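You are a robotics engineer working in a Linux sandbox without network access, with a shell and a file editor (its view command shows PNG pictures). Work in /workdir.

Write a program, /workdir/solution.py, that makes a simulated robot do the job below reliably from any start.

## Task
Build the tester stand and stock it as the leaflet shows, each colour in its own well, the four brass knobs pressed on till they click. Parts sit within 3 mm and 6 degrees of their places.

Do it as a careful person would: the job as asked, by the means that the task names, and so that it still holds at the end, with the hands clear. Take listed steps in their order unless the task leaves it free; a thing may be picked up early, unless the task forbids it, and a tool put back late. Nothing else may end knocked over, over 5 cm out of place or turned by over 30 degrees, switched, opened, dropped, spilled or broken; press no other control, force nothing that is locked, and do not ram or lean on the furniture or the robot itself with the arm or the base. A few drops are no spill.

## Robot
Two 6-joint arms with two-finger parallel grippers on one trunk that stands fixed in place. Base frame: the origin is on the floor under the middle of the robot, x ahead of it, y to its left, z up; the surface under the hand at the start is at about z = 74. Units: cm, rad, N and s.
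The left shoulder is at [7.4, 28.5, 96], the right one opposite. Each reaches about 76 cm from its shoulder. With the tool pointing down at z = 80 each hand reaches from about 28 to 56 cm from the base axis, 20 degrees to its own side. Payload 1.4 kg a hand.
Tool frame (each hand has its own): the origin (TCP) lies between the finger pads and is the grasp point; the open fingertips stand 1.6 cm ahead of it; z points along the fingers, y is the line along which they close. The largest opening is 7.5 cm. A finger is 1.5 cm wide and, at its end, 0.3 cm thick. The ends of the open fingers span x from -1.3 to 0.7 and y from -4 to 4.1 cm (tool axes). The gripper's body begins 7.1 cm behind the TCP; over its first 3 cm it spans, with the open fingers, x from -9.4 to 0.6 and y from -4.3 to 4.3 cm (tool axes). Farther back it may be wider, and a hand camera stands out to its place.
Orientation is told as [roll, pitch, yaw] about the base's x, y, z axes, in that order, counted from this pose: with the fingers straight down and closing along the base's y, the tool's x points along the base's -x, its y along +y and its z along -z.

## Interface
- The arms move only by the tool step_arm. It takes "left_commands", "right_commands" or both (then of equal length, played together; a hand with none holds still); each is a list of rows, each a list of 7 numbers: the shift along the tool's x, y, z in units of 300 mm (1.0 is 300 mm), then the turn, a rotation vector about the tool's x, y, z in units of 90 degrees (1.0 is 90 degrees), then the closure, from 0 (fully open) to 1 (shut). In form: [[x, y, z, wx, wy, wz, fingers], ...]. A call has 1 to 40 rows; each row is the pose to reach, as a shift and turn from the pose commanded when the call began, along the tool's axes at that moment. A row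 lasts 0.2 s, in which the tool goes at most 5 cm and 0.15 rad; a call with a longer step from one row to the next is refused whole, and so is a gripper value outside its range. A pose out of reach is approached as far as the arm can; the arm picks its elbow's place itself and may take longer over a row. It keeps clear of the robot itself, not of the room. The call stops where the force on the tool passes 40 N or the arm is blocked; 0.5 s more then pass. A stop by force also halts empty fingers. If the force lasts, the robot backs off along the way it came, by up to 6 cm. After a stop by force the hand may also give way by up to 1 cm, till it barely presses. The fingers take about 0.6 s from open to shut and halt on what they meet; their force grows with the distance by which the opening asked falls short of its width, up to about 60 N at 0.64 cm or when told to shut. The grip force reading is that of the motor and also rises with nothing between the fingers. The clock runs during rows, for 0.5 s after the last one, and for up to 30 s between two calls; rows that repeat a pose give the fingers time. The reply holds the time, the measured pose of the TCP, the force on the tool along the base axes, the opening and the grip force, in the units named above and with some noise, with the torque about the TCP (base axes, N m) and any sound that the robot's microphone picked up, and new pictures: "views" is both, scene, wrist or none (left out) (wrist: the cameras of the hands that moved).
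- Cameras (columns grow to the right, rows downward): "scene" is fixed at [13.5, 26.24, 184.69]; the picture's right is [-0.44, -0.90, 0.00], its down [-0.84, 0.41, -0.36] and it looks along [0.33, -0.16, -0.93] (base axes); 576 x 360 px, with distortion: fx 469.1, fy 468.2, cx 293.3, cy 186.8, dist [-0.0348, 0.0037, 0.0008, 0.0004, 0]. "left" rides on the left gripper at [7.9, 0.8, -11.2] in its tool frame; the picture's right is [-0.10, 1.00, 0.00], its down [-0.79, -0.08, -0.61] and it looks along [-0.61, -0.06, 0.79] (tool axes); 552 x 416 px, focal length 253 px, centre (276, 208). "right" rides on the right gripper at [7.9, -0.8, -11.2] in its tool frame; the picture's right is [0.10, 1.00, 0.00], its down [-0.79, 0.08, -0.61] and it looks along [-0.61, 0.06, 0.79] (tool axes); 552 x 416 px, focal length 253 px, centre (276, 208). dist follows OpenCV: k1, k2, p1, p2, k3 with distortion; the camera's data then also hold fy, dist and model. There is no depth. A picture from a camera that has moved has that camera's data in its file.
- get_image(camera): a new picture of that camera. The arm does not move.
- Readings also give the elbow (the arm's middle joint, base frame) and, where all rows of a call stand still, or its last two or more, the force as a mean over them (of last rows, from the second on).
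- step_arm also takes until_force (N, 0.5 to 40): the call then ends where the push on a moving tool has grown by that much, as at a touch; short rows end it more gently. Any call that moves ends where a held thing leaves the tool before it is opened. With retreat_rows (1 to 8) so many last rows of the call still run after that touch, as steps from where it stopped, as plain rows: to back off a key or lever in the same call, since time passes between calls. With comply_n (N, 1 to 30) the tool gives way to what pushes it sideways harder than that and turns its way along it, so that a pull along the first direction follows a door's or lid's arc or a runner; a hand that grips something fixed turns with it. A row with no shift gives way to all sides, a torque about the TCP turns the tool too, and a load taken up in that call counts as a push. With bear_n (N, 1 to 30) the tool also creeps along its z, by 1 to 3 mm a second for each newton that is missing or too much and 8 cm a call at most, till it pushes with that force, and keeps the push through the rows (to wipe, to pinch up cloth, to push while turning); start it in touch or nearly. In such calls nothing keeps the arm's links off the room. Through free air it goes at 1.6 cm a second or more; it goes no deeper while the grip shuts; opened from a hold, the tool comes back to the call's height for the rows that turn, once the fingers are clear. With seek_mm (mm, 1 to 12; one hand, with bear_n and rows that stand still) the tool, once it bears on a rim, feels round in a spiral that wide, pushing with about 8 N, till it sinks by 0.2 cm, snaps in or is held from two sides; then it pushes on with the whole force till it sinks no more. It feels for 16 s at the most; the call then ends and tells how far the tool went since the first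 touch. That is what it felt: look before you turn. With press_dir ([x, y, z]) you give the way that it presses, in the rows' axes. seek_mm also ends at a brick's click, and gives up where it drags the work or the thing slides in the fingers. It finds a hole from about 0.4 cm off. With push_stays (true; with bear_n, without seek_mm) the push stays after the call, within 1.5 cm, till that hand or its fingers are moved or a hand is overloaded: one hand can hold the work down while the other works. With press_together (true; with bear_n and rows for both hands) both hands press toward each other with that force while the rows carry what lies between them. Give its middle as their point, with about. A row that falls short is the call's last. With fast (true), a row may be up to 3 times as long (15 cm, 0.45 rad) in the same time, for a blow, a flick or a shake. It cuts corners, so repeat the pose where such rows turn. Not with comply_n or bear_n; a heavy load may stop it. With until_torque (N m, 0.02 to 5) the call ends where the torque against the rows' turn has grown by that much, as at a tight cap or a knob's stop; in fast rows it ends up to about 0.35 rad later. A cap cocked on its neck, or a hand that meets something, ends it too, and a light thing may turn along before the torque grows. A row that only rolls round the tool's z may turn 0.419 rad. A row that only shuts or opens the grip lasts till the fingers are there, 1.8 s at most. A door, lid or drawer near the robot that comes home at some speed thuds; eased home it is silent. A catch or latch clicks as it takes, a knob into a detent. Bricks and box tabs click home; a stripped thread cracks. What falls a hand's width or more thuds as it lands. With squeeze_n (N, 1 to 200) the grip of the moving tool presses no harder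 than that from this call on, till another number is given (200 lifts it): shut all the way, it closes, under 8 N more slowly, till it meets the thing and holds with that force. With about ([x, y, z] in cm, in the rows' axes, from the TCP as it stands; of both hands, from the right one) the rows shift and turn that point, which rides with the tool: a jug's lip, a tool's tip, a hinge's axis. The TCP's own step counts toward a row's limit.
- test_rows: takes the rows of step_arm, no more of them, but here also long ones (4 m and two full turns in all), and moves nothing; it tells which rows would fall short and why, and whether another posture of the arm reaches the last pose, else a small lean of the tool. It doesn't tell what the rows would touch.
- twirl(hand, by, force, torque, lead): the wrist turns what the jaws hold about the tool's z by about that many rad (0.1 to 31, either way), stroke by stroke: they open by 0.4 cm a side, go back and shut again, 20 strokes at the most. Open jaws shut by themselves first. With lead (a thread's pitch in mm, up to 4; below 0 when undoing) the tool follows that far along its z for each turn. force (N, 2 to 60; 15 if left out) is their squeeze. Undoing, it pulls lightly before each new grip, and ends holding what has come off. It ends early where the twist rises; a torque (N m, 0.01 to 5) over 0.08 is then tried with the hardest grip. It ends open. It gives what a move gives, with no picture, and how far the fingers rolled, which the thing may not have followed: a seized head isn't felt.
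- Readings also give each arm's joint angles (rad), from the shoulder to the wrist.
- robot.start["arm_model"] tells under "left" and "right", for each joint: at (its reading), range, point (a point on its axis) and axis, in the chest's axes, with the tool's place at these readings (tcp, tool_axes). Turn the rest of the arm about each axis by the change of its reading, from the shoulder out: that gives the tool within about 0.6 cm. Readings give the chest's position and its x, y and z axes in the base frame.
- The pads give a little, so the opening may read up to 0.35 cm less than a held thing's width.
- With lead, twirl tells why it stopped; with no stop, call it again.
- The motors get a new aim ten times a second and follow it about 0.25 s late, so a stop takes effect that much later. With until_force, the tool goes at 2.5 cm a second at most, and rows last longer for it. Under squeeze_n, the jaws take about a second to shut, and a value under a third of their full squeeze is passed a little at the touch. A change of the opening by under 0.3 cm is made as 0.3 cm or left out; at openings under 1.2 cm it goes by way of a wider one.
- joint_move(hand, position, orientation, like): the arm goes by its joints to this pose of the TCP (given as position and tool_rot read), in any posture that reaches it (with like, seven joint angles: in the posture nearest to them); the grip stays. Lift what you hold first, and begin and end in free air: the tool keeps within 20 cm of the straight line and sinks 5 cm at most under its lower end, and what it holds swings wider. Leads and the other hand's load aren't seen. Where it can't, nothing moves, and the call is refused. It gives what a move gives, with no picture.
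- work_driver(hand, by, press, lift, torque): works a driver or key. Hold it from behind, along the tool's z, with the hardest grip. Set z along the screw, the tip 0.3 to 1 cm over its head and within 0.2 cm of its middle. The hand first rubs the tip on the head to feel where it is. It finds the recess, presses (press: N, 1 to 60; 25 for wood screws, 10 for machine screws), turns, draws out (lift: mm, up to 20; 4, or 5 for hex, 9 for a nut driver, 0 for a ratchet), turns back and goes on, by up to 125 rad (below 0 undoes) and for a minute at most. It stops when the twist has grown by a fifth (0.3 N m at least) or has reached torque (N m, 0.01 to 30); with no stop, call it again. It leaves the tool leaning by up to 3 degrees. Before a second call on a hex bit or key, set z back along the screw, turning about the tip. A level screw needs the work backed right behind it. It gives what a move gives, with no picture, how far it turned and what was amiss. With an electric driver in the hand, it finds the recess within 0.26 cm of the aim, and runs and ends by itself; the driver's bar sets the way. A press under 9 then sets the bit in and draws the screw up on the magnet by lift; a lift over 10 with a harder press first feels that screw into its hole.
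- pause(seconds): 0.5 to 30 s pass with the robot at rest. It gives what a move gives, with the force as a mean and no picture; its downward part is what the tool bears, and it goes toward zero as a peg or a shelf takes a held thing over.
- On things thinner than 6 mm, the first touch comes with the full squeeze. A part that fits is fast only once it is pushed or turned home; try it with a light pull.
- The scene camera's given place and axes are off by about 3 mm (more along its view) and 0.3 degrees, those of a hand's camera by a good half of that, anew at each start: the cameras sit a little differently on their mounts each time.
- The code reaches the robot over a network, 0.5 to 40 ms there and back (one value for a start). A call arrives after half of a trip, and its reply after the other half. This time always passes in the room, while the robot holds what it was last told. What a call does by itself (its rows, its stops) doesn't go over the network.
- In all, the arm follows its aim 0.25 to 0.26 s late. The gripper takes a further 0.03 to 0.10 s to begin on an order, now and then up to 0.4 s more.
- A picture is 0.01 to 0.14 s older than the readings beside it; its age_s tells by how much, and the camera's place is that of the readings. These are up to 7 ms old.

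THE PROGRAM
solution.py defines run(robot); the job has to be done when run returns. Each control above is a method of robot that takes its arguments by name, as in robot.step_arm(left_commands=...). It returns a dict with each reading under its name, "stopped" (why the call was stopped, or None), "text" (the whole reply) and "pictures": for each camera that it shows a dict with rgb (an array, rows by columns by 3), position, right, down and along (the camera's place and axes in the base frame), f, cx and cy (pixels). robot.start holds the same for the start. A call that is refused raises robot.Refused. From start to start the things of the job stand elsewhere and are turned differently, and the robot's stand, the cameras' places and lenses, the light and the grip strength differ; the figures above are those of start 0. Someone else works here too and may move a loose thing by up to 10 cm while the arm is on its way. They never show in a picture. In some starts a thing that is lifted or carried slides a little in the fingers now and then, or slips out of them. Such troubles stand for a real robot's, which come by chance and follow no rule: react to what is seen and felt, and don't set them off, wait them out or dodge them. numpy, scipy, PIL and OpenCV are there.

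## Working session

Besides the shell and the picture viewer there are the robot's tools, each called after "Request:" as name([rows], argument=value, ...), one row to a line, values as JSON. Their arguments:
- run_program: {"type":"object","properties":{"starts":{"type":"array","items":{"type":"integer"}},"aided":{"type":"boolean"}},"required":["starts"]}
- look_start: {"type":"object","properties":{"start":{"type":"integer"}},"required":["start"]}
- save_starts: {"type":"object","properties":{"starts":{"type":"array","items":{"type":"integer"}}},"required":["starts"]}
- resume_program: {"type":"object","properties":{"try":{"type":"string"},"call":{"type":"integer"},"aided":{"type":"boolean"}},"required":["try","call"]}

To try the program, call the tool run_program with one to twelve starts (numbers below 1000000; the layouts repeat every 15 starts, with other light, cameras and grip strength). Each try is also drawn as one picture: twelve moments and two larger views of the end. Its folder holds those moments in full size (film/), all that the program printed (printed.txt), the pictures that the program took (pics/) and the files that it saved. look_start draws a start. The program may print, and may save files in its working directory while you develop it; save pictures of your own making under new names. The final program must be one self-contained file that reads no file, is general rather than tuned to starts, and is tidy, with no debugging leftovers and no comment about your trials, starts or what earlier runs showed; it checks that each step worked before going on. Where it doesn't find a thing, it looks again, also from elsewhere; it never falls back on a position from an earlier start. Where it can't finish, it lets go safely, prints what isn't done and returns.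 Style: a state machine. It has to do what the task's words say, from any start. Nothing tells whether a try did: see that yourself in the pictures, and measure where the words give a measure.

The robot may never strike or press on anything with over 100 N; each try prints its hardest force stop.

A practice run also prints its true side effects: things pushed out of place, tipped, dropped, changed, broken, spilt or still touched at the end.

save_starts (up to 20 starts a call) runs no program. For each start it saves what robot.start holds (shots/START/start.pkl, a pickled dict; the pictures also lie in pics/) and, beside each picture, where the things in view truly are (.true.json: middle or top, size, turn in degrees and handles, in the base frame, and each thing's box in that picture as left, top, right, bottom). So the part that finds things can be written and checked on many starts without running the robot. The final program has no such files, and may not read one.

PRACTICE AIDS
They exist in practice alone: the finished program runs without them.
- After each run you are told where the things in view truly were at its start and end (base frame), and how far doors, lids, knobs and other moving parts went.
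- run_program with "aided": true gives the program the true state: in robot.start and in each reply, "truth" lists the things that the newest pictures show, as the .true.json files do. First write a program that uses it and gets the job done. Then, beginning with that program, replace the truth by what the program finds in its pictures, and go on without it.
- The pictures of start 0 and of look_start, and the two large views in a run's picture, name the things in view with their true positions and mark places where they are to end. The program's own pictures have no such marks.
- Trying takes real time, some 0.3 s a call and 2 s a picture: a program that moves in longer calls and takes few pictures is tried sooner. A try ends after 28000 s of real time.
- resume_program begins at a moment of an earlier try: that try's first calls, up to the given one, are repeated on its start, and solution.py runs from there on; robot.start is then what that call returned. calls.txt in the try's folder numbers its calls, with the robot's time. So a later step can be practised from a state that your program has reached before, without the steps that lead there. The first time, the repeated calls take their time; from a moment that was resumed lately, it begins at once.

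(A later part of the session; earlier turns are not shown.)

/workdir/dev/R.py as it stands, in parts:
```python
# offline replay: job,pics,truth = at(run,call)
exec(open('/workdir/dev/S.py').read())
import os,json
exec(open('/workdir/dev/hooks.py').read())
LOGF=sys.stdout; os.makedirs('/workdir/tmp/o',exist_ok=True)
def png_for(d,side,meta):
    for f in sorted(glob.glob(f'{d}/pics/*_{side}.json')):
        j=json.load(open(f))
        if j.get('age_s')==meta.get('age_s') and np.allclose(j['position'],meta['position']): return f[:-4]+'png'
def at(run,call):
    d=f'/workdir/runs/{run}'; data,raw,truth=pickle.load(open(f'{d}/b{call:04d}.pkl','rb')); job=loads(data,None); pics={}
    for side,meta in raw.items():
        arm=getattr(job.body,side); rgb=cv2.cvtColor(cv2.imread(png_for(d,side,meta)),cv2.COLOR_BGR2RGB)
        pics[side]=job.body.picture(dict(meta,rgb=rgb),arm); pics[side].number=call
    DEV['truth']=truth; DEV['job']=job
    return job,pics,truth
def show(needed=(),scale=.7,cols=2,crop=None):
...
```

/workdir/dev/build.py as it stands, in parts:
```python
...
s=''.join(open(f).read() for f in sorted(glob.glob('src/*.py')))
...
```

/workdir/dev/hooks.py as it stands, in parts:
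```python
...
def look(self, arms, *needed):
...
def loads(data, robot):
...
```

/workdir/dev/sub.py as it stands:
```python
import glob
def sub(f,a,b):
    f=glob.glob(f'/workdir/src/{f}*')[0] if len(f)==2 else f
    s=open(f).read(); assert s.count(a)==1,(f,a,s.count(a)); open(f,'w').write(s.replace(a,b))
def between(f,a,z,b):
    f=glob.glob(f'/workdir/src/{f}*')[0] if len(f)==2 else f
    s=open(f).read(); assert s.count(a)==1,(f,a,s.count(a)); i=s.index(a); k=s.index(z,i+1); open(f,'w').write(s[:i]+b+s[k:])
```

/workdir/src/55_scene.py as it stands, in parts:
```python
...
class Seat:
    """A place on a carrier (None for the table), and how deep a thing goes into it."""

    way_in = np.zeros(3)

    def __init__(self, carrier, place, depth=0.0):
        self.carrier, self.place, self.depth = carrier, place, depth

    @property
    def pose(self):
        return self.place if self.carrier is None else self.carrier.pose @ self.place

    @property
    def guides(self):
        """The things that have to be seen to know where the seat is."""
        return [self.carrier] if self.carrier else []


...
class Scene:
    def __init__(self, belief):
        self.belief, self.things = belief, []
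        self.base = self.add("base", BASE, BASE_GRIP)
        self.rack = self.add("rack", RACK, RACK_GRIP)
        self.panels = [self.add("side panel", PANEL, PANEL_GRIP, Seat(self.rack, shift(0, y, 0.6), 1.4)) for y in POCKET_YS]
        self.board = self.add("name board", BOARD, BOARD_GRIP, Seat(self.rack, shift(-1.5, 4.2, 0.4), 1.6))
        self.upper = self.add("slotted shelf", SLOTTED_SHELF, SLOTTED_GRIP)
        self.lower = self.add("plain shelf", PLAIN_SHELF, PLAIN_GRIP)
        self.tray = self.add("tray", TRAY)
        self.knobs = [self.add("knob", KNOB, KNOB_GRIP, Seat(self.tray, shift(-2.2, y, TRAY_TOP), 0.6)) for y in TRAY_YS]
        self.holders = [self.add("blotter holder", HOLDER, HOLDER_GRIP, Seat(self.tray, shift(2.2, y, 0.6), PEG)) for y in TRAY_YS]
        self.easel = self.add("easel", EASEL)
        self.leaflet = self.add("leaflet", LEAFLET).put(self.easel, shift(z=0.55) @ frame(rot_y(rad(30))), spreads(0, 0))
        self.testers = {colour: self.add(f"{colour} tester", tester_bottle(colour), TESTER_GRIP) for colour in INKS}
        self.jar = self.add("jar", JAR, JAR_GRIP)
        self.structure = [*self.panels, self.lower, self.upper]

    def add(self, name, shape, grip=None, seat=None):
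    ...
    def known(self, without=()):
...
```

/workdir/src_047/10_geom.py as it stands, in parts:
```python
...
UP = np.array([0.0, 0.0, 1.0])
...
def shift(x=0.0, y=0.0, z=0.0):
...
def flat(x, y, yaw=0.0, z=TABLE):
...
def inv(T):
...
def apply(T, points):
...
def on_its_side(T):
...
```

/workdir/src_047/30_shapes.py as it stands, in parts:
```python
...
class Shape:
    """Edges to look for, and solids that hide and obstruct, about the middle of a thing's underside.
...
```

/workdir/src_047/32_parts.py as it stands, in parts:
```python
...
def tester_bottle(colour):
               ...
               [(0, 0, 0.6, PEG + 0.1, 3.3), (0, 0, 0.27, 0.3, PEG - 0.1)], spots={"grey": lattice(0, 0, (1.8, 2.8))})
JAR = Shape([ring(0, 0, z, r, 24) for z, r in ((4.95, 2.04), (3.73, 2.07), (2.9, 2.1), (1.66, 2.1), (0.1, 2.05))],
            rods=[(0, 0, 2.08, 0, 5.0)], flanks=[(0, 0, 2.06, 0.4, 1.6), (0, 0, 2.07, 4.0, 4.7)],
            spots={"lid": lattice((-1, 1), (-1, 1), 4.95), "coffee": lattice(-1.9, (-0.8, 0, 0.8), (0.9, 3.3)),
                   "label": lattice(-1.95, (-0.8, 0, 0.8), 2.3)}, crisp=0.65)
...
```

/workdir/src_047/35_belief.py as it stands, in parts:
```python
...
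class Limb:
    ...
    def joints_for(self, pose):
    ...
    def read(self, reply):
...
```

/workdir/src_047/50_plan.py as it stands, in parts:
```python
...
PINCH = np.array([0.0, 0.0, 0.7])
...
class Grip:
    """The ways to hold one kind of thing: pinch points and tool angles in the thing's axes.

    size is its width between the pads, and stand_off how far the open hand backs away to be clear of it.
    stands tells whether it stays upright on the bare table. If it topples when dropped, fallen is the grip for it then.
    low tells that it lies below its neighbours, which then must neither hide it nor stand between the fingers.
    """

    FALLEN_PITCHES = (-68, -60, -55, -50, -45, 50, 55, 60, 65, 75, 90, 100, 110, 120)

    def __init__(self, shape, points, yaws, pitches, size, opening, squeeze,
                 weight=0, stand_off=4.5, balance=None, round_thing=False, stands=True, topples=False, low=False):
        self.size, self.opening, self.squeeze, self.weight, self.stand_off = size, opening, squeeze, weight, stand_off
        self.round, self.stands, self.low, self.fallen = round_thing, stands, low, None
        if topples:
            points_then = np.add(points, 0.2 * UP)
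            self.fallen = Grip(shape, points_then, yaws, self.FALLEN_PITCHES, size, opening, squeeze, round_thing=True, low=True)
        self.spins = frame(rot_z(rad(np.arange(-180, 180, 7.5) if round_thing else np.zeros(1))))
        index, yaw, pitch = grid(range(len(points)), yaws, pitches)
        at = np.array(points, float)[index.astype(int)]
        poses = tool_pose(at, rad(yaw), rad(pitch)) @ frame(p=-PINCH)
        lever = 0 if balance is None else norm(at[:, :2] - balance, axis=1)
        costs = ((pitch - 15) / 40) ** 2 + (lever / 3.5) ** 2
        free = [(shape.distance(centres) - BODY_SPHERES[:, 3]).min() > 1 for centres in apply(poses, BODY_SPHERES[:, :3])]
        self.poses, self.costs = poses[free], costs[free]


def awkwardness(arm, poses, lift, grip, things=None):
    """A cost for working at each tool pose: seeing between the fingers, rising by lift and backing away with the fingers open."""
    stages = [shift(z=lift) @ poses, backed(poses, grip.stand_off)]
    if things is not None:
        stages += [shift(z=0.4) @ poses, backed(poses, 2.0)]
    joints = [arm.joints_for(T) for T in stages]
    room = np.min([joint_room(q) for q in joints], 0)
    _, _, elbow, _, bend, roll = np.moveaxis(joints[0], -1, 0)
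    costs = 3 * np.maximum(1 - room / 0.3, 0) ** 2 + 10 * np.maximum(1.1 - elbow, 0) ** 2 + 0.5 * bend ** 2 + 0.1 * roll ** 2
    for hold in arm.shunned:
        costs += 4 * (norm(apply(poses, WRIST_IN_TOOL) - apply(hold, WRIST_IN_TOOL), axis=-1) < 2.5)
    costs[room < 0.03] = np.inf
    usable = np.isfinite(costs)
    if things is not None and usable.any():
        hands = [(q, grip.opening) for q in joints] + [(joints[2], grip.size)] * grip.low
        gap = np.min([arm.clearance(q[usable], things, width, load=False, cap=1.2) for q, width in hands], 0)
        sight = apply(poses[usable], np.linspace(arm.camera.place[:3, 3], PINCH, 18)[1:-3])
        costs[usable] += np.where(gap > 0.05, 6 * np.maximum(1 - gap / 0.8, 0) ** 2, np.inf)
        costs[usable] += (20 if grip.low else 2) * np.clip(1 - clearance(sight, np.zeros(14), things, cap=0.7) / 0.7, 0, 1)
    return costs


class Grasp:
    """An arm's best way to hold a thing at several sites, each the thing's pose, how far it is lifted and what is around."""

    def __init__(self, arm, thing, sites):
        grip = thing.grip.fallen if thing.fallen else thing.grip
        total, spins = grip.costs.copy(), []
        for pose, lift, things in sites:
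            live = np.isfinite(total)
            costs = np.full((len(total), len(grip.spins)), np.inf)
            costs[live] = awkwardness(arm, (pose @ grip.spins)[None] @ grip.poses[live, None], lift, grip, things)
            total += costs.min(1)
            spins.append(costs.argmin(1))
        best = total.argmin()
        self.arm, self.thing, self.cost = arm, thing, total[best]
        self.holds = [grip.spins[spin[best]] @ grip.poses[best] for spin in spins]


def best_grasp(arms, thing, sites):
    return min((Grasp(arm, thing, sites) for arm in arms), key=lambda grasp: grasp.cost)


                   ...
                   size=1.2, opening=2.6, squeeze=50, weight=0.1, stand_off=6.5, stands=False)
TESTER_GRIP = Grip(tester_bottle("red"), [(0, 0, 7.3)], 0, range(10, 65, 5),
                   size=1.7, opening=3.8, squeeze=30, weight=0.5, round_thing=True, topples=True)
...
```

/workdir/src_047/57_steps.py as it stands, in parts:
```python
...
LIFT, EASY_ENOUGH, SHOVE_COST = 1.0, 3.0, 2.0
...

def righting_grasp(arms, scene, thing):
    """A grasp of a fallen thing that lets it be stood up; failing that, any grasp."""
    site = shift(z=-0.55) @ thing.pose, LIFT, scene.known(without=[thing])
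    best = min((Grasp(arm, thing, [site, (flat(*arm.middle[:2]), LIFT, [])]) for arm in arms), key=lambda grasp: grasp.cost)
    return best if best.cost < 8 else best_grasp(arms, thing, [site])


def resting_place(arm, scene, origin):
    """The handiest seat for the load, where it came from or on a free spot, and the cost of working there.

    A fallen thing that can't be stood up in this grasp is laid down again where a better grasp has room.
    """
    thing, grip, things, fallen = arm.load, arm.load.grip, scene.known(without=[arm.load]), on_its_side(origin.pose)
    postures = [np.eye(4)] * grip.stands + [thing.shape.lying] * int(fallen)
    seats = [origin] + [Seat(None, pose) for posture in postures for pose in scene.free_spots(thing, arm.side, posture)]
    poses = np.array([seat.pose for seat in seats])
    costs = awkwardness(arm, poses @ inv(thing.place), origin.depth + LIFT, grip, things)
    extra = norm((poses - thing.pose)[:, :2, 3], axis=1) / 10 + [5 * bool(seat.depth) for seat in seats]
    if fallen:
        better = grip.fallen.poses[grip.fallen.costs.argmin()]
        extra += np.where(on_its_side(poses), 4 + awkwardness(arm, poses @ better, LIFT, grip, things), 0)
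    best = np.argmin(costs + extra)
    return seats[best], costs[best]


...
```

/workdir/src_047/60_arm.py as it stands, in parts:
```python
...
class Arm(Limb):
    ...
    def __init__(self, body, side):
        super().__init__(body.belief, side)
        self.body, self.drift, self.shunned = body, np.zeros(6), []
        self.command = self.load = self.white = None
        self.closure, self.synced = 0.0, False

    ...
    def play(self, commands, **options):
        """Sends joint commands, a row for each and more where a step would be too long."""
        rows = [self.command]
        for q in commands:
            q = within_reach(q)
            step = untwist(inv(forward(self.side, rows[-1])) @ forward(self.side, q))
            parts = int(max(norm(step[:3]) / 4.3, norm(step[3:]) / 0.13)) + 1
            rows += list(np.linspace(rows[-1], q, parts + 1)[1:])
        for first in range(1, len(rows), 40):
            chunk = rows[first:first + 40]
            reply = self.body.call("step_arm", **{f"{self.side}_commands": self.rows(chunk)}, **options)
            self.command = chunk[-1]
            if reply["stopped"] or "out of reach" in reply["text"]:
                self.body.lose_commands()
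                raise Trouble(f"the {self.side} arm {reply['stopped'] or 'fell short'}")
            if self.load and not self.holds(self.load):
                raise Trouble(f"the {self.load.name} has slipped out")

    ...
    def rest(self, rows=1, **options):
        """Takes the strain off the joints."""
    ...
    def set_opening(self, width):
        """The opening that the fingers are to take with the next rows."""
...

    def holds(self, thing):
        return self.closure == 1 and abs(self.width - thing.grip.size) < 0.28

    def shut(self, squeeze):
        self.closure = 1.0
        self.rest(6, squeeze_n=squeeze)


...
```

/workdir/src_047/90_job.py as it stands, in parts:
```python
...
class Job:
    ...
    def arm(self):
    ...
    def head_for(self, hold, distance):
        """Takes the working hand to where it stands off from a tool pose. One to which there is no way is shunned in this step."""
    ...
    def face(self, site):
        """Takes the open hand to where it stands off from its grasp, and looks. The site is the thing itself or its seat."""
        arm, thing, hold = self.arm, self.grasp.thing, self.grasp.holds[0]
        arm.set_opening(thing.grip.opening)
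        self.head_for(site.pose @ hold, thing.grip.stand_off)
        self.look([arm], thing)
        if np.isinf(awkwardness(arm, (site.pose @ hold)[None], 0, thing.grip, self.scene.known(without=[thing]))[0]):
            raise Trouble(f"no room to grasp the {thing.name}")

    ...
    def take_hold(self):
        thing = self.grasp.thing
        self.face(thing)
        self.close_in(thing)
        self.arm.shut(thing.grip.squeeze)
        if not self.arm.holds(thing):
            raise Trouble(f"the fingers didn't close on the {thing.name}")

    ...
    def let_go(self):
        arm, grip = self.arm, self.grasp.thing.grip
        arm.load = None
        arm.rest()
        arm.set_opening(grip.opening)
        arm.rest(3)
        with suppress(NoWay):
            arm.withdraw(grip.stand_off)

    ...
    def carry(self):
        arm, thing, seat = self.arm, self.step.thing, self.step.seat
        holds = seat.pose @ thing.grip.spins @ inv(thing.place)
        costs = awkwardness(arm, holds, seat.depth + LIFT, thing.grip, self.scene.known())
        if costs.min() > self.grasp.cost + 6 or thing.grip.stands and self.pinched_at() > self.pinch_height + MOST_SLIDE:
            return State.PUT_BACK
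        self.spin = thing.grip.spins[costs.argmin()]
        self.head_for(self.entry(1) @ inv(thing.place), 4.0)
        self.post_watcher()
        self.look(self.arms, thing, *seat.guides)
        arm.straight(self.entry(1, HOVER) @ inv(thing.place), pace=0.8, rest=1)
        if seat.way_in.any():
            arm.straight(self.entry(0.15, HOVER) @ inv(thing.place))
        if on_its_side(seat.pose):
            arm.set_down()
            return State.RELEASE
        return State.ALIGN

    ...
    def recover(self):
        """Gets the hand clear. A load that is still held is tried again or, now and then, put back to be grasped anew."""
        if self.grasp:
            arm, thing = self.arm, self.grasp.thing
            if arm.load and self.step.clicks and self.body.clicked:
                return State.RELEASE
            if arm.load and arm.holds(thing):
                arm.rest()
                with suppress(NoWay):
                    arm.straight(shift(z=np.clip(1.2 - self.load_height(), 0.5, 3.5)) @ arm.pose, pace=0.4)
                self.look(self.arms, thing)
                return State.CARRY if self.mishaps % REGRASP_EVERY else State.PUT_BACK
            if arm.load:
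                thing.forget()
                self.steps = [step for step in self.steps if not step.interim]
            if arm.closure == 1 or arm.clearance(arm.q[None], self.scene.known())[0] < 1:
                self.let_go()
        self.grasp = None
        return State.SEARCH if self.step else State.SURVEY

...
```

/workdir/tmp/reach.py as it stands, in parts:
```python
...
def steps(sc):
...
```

```bash
cd /workdir && cp -r src src_047b && cat > tmp/e1.py <<'EOF'
exec(open('/workdir/dev/sub.py').read())
sub('50','''If it topples when dropped, fallen is the grip for it then.''','''If it topples when dropped, fallen holds the grips for it then.''')
sub('50','''    FALLEN_PITCHES = (-68, -60, -55, -50, -45, 50, 55, 60, 65, 75, 90, 100, 110, 120)

    def __init__(self, shape, points, yaws, pitches, size, opening, squeeze,
                 weight=0, stand_off=4.5, balance=None, round_thing=False, stands=True, topples=False, low=False):
        self.size, self.opening, self.squeeze, self.weight, self.stand_off = size, opening, squeeze, weight, stand_off
        self.round, self.stands, self.low, self.fallen = round_thing, stands, low, None
        if topples:
            points_then = np.add(points, 0.2 * UP)
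            self.fallen = Grip(shape, points_then, yaws, self.FALLEN_PITCHES, size, opening, squeeze, round_thing=True, low=True)
''','''    def __init__(self, shape, points, yaws, pitches, size, opening, squeeze,
                 weight=0, stand_off=4.5, balance=None, round_thing=False, stands=True, fallen=(), low=False):
        self.size, self.opening, self.squeeze, self.weight, self.stand_off = size, opening, squeeze, weight, stand_off
        self.round, self.stands, self.fallen, self.low = round_thing, stands, fallen, low
''')
sub('50','''def awkwardness(arm''','''def fallen_grip(shape, height, size, opening):
    """A grip across a round thing that lies on its side, so far from its foot."""
    pitches = (-68, -60, -55, -50, -45, 50, 55, 60, 65, 75, 90, 100, 110, 120)
    return Grip(shape, [(0, 0, height)], 0, pitches, size, opening, squeeze=30, round_thing=True, low=True)


def awkwardness(arm''')
sub('50','''    def __init__(self, arm, thing, sites):
        grip = thing.grip.fallen if thing.fallen else thing.grip
''','''    def __init__(self, arm, thing, grip, sites):
''')
sub('50','''self.arm, self.thing, self.cost = arm, thing, total[best]''','''self.arm, self.thing, self.grip, self.cost = arm, thing, grip, total[best]''')
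sub('50','''def best_grasp(arms, thing, sites):
    return min((Grasp(arm, thing, sites) for arm in arms), key=lambda grasp: grasp.cost)
''','''def best_grasp(arms, thing, sites, grips=()):
    return min((Grasp(arm, thing, grip, sites) for arm in arms for grip in grips or [thing.grip]), key=lambda grasp: grasp.cost)
''')
between('50','TESTER_GRIP = ','BASE_GRIP','''TESTER_GRIP = Grip(TESTER, [(0, 0, 7.3)], 0, range(10, 65, 5), size=1.7, opening=3.8, squeeze=30, weight=0.5, round_thing=True,
                   fallen=[fallen_grip(TESTER, 7.5, size=1.7, opening=3.8), fallen_grip(TESTER, 2.9, size=3.05, opening=4.6)])
JAR_GRIP = Grip(JAR, [(0, 0, 3.4)], 0, range(10, 60, 5), size=4.15, opening=6.2, squeeze=30, weight=0.7, round_thing=True,
                fallen=[fallen_grip(JAR, 3.6, size=4.15, opening=6.2)])
''')
sub('32','JAR = Shape(','TESTER = tester_bottle("red")\nJAR = Shape(')
between('57','def righting_grasp','def resting_place','''def righting_grasp(arms, scene, thing):
    """A grasp of a fallen thing near its top that lets it be stood up; failing that, any grasp, near the top if may be."""
    site, grips = (shift(z=-0.55) @ thing.pose, LIFT, scene.known(without=[thing])), thing.grip.fallen
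    best = min((Grasp(arm, thing, grips[0], [site, (flat(*arm.middle[:2]), LIFT, [])]) for arm in arms), key=lambda grasp: grasp.cost)
    for choice in (grips[:1], grips):
        if best.cost >= 8:
            best = best_grasp(arms, thing, [site], choice)
    return best


''')
sub('57','''    costs = awkwardness(arm, poses @ inv(thing.place), origin.depth + LIFT, grip, things)''','''    costs = awkwardness(arm, poses @ inv(thing.place), origin.depth + LIFT, arm.grip, things)''')
sub('57','''        better = grip.fallen.poses[grip.fallen.costs.argmin()]''','''        better = grip.fallen[0].poses[grip.fallen[0].costs.argmin()]''')
sub('60','''self.command = self.load = self.white = None''','''self.command = self.grip = self.load = self.white = None''')
sub('60','''            if self.load and not self.holds(self.load):''','''            if self.load and not self.holding:''')
sub('60','''    def holds(self, thing):
        return self.closure == 1 and abs(self.width - thing.grip.size) < 0.28

    def shut(self, squeeze):
        self.closure = 1.0
        self.rest(6, squeeze_n=squeeze)
''','''    @property
    def holding(self):
        return self.closure == 1 and abs(self.width - self.grip.size) < 0.28

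    def shut(self, grip):
        self.closure, self.grip = 1.0, grip
        self.rest(6, squeeze_n=grip.squeeze)
''')
sub('90','''        arm, thing, hold = self.arm, self.grasp.thing, self.grasp.holds[0]
        arm.set_opening(thing.grip.opening)
        self.head_for(site.pose @ hold, thing.grip.stand_off)
        self.look([arm], thing)
        if np.isinf(awkwardness(arm, (site.pose @ hold)[None], 0, thing.grip, self.scene.known(without=[thing]))[0]):''','''        arm, thing, grip, hold = self.arm, self.grasp.thing, self.grasp.grip, self.grasp.holds[0]
        arm.set_opening(grip.opening)
        self.head_for(site.pose @ hold, grip.stand_off)
        self.look([arm], thing)
        if np.isinf(awkwardness(arm, (site.pose @ hold)[None], 0, grip, self.scene.known(without=[thing]))[0]):''')
sub('90','''        self.arm.shut(thing.grip.squeeze)
        if not self.arm.holds(thing):''','''        self.arm.shut(self.grasp.grip)
        if not self.arm.holding:''')
sub('90','''arm, grip = self.arm, self.grasp.thing.grip''','''arm, grip = self.arm, self.grasp.grip''')
sub('90','''            if arm.load and arm.holds(thing):''','''            if arm.load and arm.holding:''')
sub('90','''costs = awkwardness(arm, holds, seat.depth + LIFT, thing.grip, self.scene.known())''','''costs = awkwardness(arm, holds, seat.depth + LIFT, arm.grip, self.scene.known())''')
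EOF
python3 tmp/e1.py && python3 dev/build.py >/dev/null && grep -n "shut" runs/047_start118/log.txt | sed -n 1,40p | cut -c1-140; sed -n 150,200p dev/hooks.py
```

```text
41:  c30 84.6 l shut.rest n6 dq[-1 -1  1 -4  4 -1] p[66.76 13.75 78.22] w1.14 F[-1.3, 0.0, -0.4] 
92:  c58 142.1 r shut.rest n6 dq[-2  0  1  0  1 -3] p[52.54  2.73 82.84] w1.14 F[1.2, 2.2, 1.2] 
150:  c89 202.9 l shut.rest n6 dq[-2  0  0  1  0 -1] p[63.45 18.52 78.2 ] w1.14 F[-1.3, 0.7, 0.0] 
208:  c120 265.9 r shut.rest n6 dq[-1  0 -1  1 -1  0] p[36.87 23.39 75.76] w4.98 F[1.6, 1.4, 0.6] 
263:  c151 337.2 r shut.rest n6 dq[ 0 -1  3 -2  2 -2] p[41.81  3.47 77.31] w3.87 F[-1.3, -1.9, -0.9] 
292:  c171 367.9 l shut.rest n6 dq[-2  0 -1  1  0  0] p[49.12 24.99 75.88] w5.54 F[-0.5, 0.1, 0.2] 
350:  c206 440.0 r shut.rest n6 dq[-2  0  0  1 -3 -2] p[ 58.23 -31.23  77.57] w1.28 F[3.8, -0.5, 0.3] 
418:  c253 531.6 r shut.rest n6 dq[ 1 -1 -2  2 -1  0] p[ 57.75 -35.74  77.88] w1.3 F[-4.0, 0.9, -0.1] 
466:  c284 584.5 r shut.rest n6 dq[ 0  1 -2  1 -1 -2] p[ 57.01 -40.18  77.85] w1.3 F[-1.8, -0.8, 0.2] 
512:  c313 646.8 r shut.rest n6 dq[ 3 -2  2 -1  0  1] p[ 56.43 -44.66  77.65] w1.28 F[-1.4, -0.3, -0.1] 
560:  c342 700.5 l shut.rest n6 dq[-2  2 -6 10  1  3] p[60.92 29.14 83.95] w0.32 F[-1.8, -0.9, 0.4] 
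611:  c369 752.6 r shut.rest n6 dq[-2  0  0  1  0 -3] p[ 32.7  -34.23  81.91] w1.66 F[-0.2, 0.4, 0.2] 
662:  c396 810.3 r shut.rest n6 dq[ 1  1 -2  3  1  1] p[ 49.68 -29.86  81.92] w1.66 F[-0.2, -0.3, 0.7] 
711:  c421 858.5 r shut.rest n6 dq[ 0 -1  0 -1 -1  0] p[ 40.46 -37.3   81.8 ] w1.65 F[0.0, 0.5, 0.1] 
746:  c442 901.2 r shut.rest n6 dq[ 3  0 -2  2  1  0] p[ 49.02 -35.84  82.08] w1.63 F[-4.1, 0.2, -0.6] 
800:  c469 956.2 r shut.rest n6 dq[-1 -1  1 -1  0 -1] p[ 30.36 -28.37  82.01] w1.63 F[2.1, -0.8, 0.1] 
858:  c497 1011.7 r shut.rest n6 dq[ 0  0 -2  2  0  0] p[ 46.52 -41.04  82.  ] w1.65 F[-2.7, 0.6, -0.2] 
909:  c521 1059.5 r shut.rest n6 dq[ 0 -2  2 -1  0  0] p[ 62.33 -31.93  77.7 ] w1.09 F[0.8, -0.5, -0.4] 
962:  c547 1115.6 r shut.rest n6 dq[ 0 -1  1 -1 -2  0] p[ 61.76 -36.56  77.73] w1.1 F[-5.1, 0.7, 0.1] 
1017:  c575 1179.0 r shut.rest n6 dq[-1 -1  2 -2 -3  0] p[ 60.99 -41.16  77.73] w1.1 F[5.9, -2.7, 1.0] 
1077:  c605 1242.5 r shut.rest n6 dq[-1 -2  1 -1  0 -1] p[ 60.55 -45.18  77.86] w1.09 F[-3.0, 0.2, 0.6] 
1162:  c652 1338.5 r shut.rest n6 dq[0 0 0 0 0 0] p[ 41.57 -51.24  78.17] w4.14 F[-2.0, 1.0, 0.4] 
        if name == 'put_back': log(f"     seat {self.step.seat.pose[:3, 3]} lying {on_its_side(self.step.seat.pose)} cost {self.grasp.cost:.1f} cpu {time.process_time() - t0:.1f}")
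        if name.startswith('plan') and nxt in (State.PICK, State.SHOVE):
            g = self.grasp if nxt is State.PICK else self.shoving.grasp
            log(f"     {g.arm.side} cost {g.cost:.1f} pinch {apply(g.holds[0], PINCH)} pitch {np.degrees(np.arccos(-g.holds[0][2, 2])):.0f} cpu {time.process_time() - t0:.1f}",
                '' if nxt is State.PICK else f"shove {g.thing.name} {tw(untwist(inv(g.thing.pose) @ self.shoving.pose))}")
        if name == 'shove': log(f"     shove left {tw(untwist(inv(self.shoving.thing.pose) @ self.shoving.pose))}")
        if name == 'read_leaflet': log('    ', [s.thing.name for s in self.steps if 'tester' in s.thing.name])
        return nxt
    setattr(Job, name, state)
for _s in State:
    if _s is not State.DONE: wrap_state(_s.name.lower())
def run(robot):
    if SNAPSHOT:
        job = loads(base64.b64decode(SNAPSHOT), robot); job.body.read(robot.start); DEV['calls'] = FIRST_CALL; DEV['t'] = robot.start['time_s']
    else: job = Job(robot)
    DEV['job'] = job
    try:
        PREPARE(job)
        job.run()
    except Stop: print('stopped for development')
    except Exception: log(traceback.format_exc()); print(traceback.format_exc()[-600:])
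    log(f"== end c{DEV['calls']} t{DEV['t']:.0f}")
    pickle.dump(DEV['rec'], open('rec.pkl', 'wb'))
def PREPARE(job): pass
SNAPSHOT, FIRST_CALL, STOP_AT, SAVE_PICS = None, 0, -1, True
```

```bash
cd /workdir && cat > tmp/f118c.py <<'EOF'
exec(open('/workdir/dev/R.py').read())
import time
for c in (436,674):
    f=sorted(glob.glob(f'/workdir/runs/047_start118/s{c:04d}_plan*.pkl'))[0]
    job=loads(open(f,'rb').read(),None); S=job.scene; t=S.testers['blue']
    t0=time.time(); g=righting_grasp(job.arms,S,t); print(f,g.arm.side,g.cost,g.grip.size,apply(g.holds[0],PINCH),time.time()-t0)
    T=t.pose@g.holds[0]; print(T, g.arm.joints_for(T))
    arm=g.arm; origin=Seat(None,t.pose); arm.grip=g.grip
    t.place=inv(g.holds[0]); t.carrier=arm; arm.load=t; arm.q=arm.joints_for(shift(z=1.5)@T)
    t0=time.time(); seat,cost=resting_place(arm,S,origin); print(seat.pose,cost,on_its_side(seat.pose),time.time()-t0)
EOF
python3 tmp/f118c.py; ls runs/047_start118/s04[2-4]*; grep -n "^43[0-9]\|^42[4-9]" runs/047_start118/calls.txt | cut -c1-150
```

```text
/workdir/runs/047_start118/s0436_plan.pkl right 6.295453382261668 3.05 [0.  0.  2.9] 0.8208270072937012
[[ -0.88   0.32   0.36  41.15]
 [  0.29   0.95  -0.12 -29.44]
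 [ -0.37   0.    -0.93  76.22]
 [  0.     0.     0.     1.  ]] [0.03 0.49 2.19 0.12 0.12 0.35]
[[ -0.     0.87  -0.5   44.05]
 [ -0.    -0.5   -0.87 -31.45]
 [ -1.     0.     0.    75.57]
 [  0.     0.     0.     1.  ]] 0.20453495629295781 True 1.388683557510376
/workdir/runs/047_start118/s0674_plan.pkl right 7.395361824641897 3.05 [0.  0.  2.9] 1.0401501655578613
[[ -0.87   0.34   0.35  41.13]
 [  0.32   0.94  -0.13 -29.29]
 [ -0.37   0.    -0.93  76.22]
 [  0.     0.     0.     1.  ]] [0.05 0.48 2.19 0.12 0.14 0.38]
[[ -0.     0.87  -0.5   44.05]
 [ -0.    -0.5   -0.87 -31.45]
 [ -1.     0.     0.    75.57]
 [  0.     0.     0.     1.  ]] 0.20428361242261955 True 1.7371201515197754
runs/047_start118/s0423_carry.pkl
runs/047_start118/s0424_recover.pkl
runs/047_start118/s0427_search.pkl
runs/047_start118/s0436_pick.pkl
runs/047_start118/s0436_plan.pkl
runs/047_start118/s0436_plan_righting.pkl
runs/047_start118/s0444_carry.pkl
runs/047_start118/s0448_align.pkl
424:424 864.5 s step_arm
425:425 865.3 s step_arm
426:426 866.4 s step_arm
427:427 868.5 s step_arm
428:428 869.3 s joint_move
429:429 871.5 s step_arm
430:430 872.2 s step_arm
431:431 877.0 s step_arm
432:432 877.7 s step_arm
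433:433 879.6 s joint_move
434:434 883.4 s step_arm
435:435 886.5 s step_arm
436:436 887.2 s step_arm
437:437 893.6 s step_arm
438:438 894.4 s step_arm
439:439 896.6 s step_arm
```

```bash
cd /workdir && python3 dev/build.py from=047_start118:436 stop=530
```

```text
runs/047_start118/s0436_plan.pkl
2481 lines
```

Request:
resume_program(try="047_start118", call=436, aided=true)

```text
start 118: the program ran to its end; ended at 887 s after 0 calls; force stops 0; side effects: none; picture: runs/048_start118/film.png
truly, at the start (base frame, cm): tester stand base middle [48.3, -9.6, 75.2], turned -92.0 degrees; stepped side panel middle [66.3, 19.4, 80.2], turned -69.0 degrees; stepped side panel middle [68.3, 14.3, 80.2], turned -69.0 degrees; plain shelf middle [37.5, 26.0, 74.7], turned -103.0 degrees; slotted shelf middle [49.1, 24.5, 74.7], turned -90.0 degrees; name board middle [61.2, 28.5, 80.6], turned -69.0 degrees; pink tester middle [49.0, -35.7, 78.1], turned 89.0 degrees; purple tester middle [30.2, -28.3, 78.1], turned -87.0 degrees; red tester middle [46.4, -40.9, 78.1], turned 169.0 degrees; green tester middle [32.6, -33.5, 78.1], turned -27.0 degrees; orange tester middle [50.0, -29.7, 78.1], turned 72.0 degrees; blue tester middle [40.6, -37.3, 78.1], turned -60.0 degrees; blotter holder middle [62.6, -31.8, 78.8], turned -99.0 degrees; blotter holder middle [62.0, -36.3, 78.8], turned -99.0 degrees; blotter holder middle [61.3, -40.7, 78.8], turned -99.0 degrees; blotter holder middle [60.6, -45.2, 78.8], turned -99.0 degrees
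truly, at the end (base frame, cm): tester stand base middle [45.1, -10.0, 75.2], turned -79.0 degrees; stepped side panel middle [45.7, 2.9, 80.4], turned -79.0 degrees; stepped side panel middle [50.5, -21.7, 80.4], turned -79.0 degrees; plain shelf middle [45.3, -10.0, 80.1], turned -79.0 degrees; slotted shelf middle [50.7, -8.8, 84.5], turned -79.0 degrees; name board middle [52.6, -8.5, 90.3], turned -79.0 degrees; pink tester middle [49.0, -35.7, 78.1], turned 89.0 degrees; purple tester middle [30.2, -28.3, 78.1], turned -87.0 degrees; red tester middle [46.4, -40.9, 78.1], turned 169.0 degrees; green tester middle [48.6, -2.1, 88.4], turned -83.0 degrees; orange tester middle [50.0, -9.0, 88.4], turned 85.0 degrees; blue tester middle [40.1, -29.0, 75.5], turned -113.0 degrees; blotter holder middle [62.5, -31.9, 78.8], turned -99.0 degrees; blotter holder middle [61.8, -36.3, 78.8], turned -99.0 degrees; blotter holder middle [61.1, -40.8, 78.8], turned -99.0 degrees; blotter holder middle [60.4, -45.2, 78.8], turned -99.0 degrees
stopped for development
```

```bash
cd /workdir && grep -n "STOP_AT" dev/hooks.py; cat runs/048_start118/log.txt; grep -n "^== .* PLAN" runs/047_start118/log.txt | sed -n 14,22p
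```

```text
146:        if name == 'plan' and left <= STOP_AT: raise Stop
174:SNAPSHOT, FIRST_CALL, STOP_AT, SAVE_PICS = None, 0, -1, True
== c436 t887 PLAN pink tester (9)
== end c436 t887
649:== c389 t793 PLAN orange tester (10)
699:== c415 t843 PLAN blue tester (9)
731:== c436 t887 PLAN blue tester (9)
733:== c436 t887 PLAN_RIGHTING blue tester (9)
734:== c436 t887 PLAN pink tester (9)
784:== c462 t938 PLAN blue tester (8)
786:== c462 t938 PLAN_RIGHTING blue tester (8)
787:== c462 t938 PLAN purple tester (8)
843:== c491 t996 PLAN blue tester (7)
```

```bash
cd /workdir && python3 dev/build.py from=047_start118:436 stop=8
```

```text
runs/047_start118/s0436_plan.pkl
2481 lines
```

Request:
resume_program(try="047_start118", call=436, aided=true)

```text
start 118: the program ran to its end; ended at 929 s after 24 calls; force stops 0; side effects: none; picture: runs/049_start118/film.png
truly, at the start (base frame, cm): tester stand base middle [48.3, -9.6, 75.2], turned -92.0 degrees; stepped side panel middle [66.3, 19.4, 80.2], turned -69.0 degrees; stepped side panel middle [68.3, 14.3, 80.2], turned -69.0 degrees; plain shelf middle [37.5, 26.0, 74.7], turned -103.0 degrees; slotted shelf middle [49.1, 24.5, 74.7], turned -90.0 degrees; name board middle [61.2, 28.5, 80.6], turned -69.0 degrees; pink tester middle [49.0, -35.7, 78.1], turned 89.0 degrees; purple tester middle [30.2, -28.3, 78.1], turned -87.0 degrees; red tester middle [46.4, -40.9, 78.1], turned 169.0 degrees; green tester middle [32.6, -33.5, 78.1], turned -27.0 degrees; orange tester middle [50.0, -29.7, 78.1], turned 72.0 degrees; blue tester middle [40.6, -37.3, 78.1], turned -60.0 degrees; blotter holder middle [62.6, -31.8, 78.8], turned -99.0 degrees; blotter holder middle [62.0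, -36.3, 78.8], turned -99.0 degrees; blotter holder middle [61.3, -40.7, 78.8], turned -99.0 degrees; blotter holder middle [60.6, -45.2, 78.8], turned -99.0 degrees
truly, at the end (base frame, cm): tester stand base middle [45.1, -10.0, 75.2], turned -79.0 degrees; stepped side panel middle [45.7, 2.9, 80.4], turned -79.0 degrees; stepped side panel middle [50.5, -21.6, 80.4], turned -79.0 degrees; plain shelf middle [45.2, -9.9, 80.1], turned -79.0 degrees; slotted shelf middle [50.7, -8.8, 84.5], turned -79.0 degrees; name board middle [52.6, -8.5, 90.3], turned -79.0 degrees; pink tester middle [43.8, -3.1, 84.0], turned 119.0 degrees; purple tester middle [30.2, -28.3, 78.1], turned -87.0 degrees; red tester middle [46.4, -40.9, 78.1], turned 169.0 degrees; green tester middle [48.6, -2.1, 88.4], turned -83.0 degrees; orange tester middle [50.0, -9.0, 88.4], turned 85.0 degrees; blue tester middle [40.1, -29.0, 75.5], turned -113.0 degrees; blotter holder middle [62.5, -31.9, 78.8], turned -99.0 degrees; blotter holder middle [61.8, -36.3, 78.8], turned -99.0 degrees; blotter holder middle [61.1, -40.8, 78.8], turned -99.0 degrees; blotter holder middle [60.4, -45.2, 78.8], turned -99.0 degrees
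stopped for development
```

```bash
cd /workdir; head -20 runs/049_start118/log.txt | cut -c1-200
```

```text
== c436 t887 PLAN pink tester (9)
     error pink tester [ -12.8 -330.9  -59.1    0.     0.   -15.5] [33.63  0.  ]
     right cost 0.0 pinch [0.  0.  7.3] pitch 20 cpu 0.4 
== c436 t887 PICK pink tester (9)
  c437 892.2 r travel.follow n19 dq[-604  -18  478 -545  -47 -190] p[ 48.28 -35.7   86.43] w3.71 F[-0.3, 0.7, 2.9] 
   pic c438 r: pink te 0.65/124/0.9 [ 0.   0.4 -0.  -0.1 -0.   0.1]
      true [ -1.08 -25.97   4.1 ] z[74.0, 82.2] yaw168 est [ -1.17 -26.06   4.1 ] yaw-15.5
  c439 895.1 r straight.follow n7 dq[  -2   81   52 -140   -9   -2] p[ 48.98 -35.78  82.28] w3.71 F[0.3, 1.1, 1.7] 
  c440 app 123 left[-2  1  0 -6 -2 -2] [ 1.1 -0.6 -0.2] drift[ 1 -4 -2 -2  3 -1]
   pic c441 r: pink te 0.73/124/0.2 [ 0.  -0.1  0.1 -0.1  0.   0. ]
      true [ -1.08 -25.97   4.1 ] z[74.0, 82.2] yaw168 est [ -1.18 -26.06   4.1 ] yaw-15.5
     miss 1.1 [-1.6 -0.7  0.6  0.  -0.2 -0.1] h0.00
  c442 899.8 r shut.rest n6 dq[ 0 -2  2 -2  0  0] p[ 48.92 -35.72  81.93] w1.65 F[0.4, 0.4, 0.3] 
  c443 901.3 r straight.follow n5 dq[  2 -19 -25  53   2   1] p[ 48.78 -35.7   83.12] w1.65 F[-0.6, -0.2, -4.2] 
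   pic c444 r: pink te 0.82/85/0.5 [-0.7  0.   0.2 -0.1  0.3  0. ]; !pink te 0.80/86/0.8 [-0.7 -0.2  0.1 -0.6  0.5  0.1]; !pink te 0.82/85/0.2 [-0.9  0.   0.3 -0.1  0.4  0. ]
      true [ -1.25 -25.84   5.3 ] z[75.1, 83.4] yaw169 est [ -1.38 -25.91   5.29] yaw-15.5
== c444 t902 CARRY pink tester (9)
  c445 909.2 r travel.follow n27 dq[ 753  -13 -367  385   70  204] p[42.65 -3.85 92.61] w1.65 F[-6.6, -5.4, -3.1] 
  c446 912.9 l travel.follow n15 dq[ -739   -27   580 -1103   -17   -31] p[31.4   8.61 91.36] w7.5 F[3.5, -3.0, 0.8] 
   pic c447 l: pink te 0.90/80/0.5 [-0.3 -0.6  0.5 -0.  -0.1 -0. ]; plain s 0.88/262/0.6 [ 0.2 -0.2  0.3  0.  -0.5 -0.2]
```

```bash
cd /workdir && cat > tmp/x118.py <<'EOF'
def PREPARE(job):
    job.steps.sort(key=lambda s: not s.thing.fallen)
EOF
python3 dev/build.py from=047_start118:436 stop=8 extra=tmp/x118.py
```

```text
runs/047_start118/s0436_plan.pkl
2483 lines
```

Request:
resume_program(try="047_start118", call=436, aided=true)

```text
start 118: the program ran to its end; ended at 1055 s after 84 calls; force stops 0; side effects: none; picture: runs/050_start118/film.png
truly, at the start (base frame, cm): tester stand base middle [48.3, -9.6, 75.2], turned -92.0 degrees; stepped side panel middle [66.3, 19.4, 80.2], turned -69.0 degrees; stepped side panel middle [68.3, 14.3, 80.2], turned -69.0 degrees; plain shelf middle [37.5, 26.0, 74.7], turned -103.0 degrees; slotted shelf middle [49.1, 24.5, 74.7], turned -90.0 degrees; name board middle [61.2, 28.5, 80.6], turned -69.0 degrees; pink tester middle [49.0, -35.7, 78.1], turned 89.0 degrees; purple tester middle [30.2, -28.3, 78.1], turned -87.0 degrees; red tester middle [46.4, -40.9, 78.1], turned 169.0 degrees; green tester middle [32.6, -33.5, 78.1], turned -27.0 degrees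; orange tester middle [50.0, -29.7, 78.1], turned 72.0 degrees; blue tester middle [40.6, -37.3, 78.1], turned -60.0 degrees; blotter holder middle [62.6, -31.8, 78.8], turned -99.0 degrees; blotter holder middle [62.0, -36.3, 78.8], turned -99.0 degrees; blotter holder middle [61.3, -40.7, 78.8], turned -99.0 degrees; blotter holder middle [60.6, -45.2, 78.8], turned -99.0 degrees
truly, at the end (base frame, cm): tester stand base middle [45.1, -10.0, 75.2], turned -79.0 degrees; stepped side panel middle [45.7, 2.9, 80.4], turned -79.0 degrees; stepped side panel middle [50.5, -21.7, 80.4], turned -79.0 degrees; plain shelf middle [45.3, -10.0, 80.1], turned -79.0 degrees; slotted shelf middle [50.7, -8.8, 84.5], turned -79.0 degrees; name board middle [52.6, -8.5, 90.3], turned -79.0 degrees; pink tester middle [49.0, -35.7, 78.1], turned 89.0 degrees; purple tester middle [30.2, -28.3, 78.1], turned -87.0 degrees; red tester middle [46.4, -40.9, 78.1], turned 169.0 degrees; green tester middle [48.6, -2.1, 88.4], turned -83.0 degrees; orange tester middle [50.0, -9.0, 88.4], turned 85.0 degrees; blue tester middle [51.4, -15.9, 88.4], turned -127.0 degrees; blotter holder middle [62.5, -31.9, 78.8], turned -99.0 degrees; blotter holder middle [61.8, -36.3, 78.8], turned -99.0 degrees; blotter holder middle [61.1, -40.8, 78.8], turned -99.0 degrees; blotter holder middle [60.4, -45.2, 78.8], turned -99.0 degrees
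stopped for development
```

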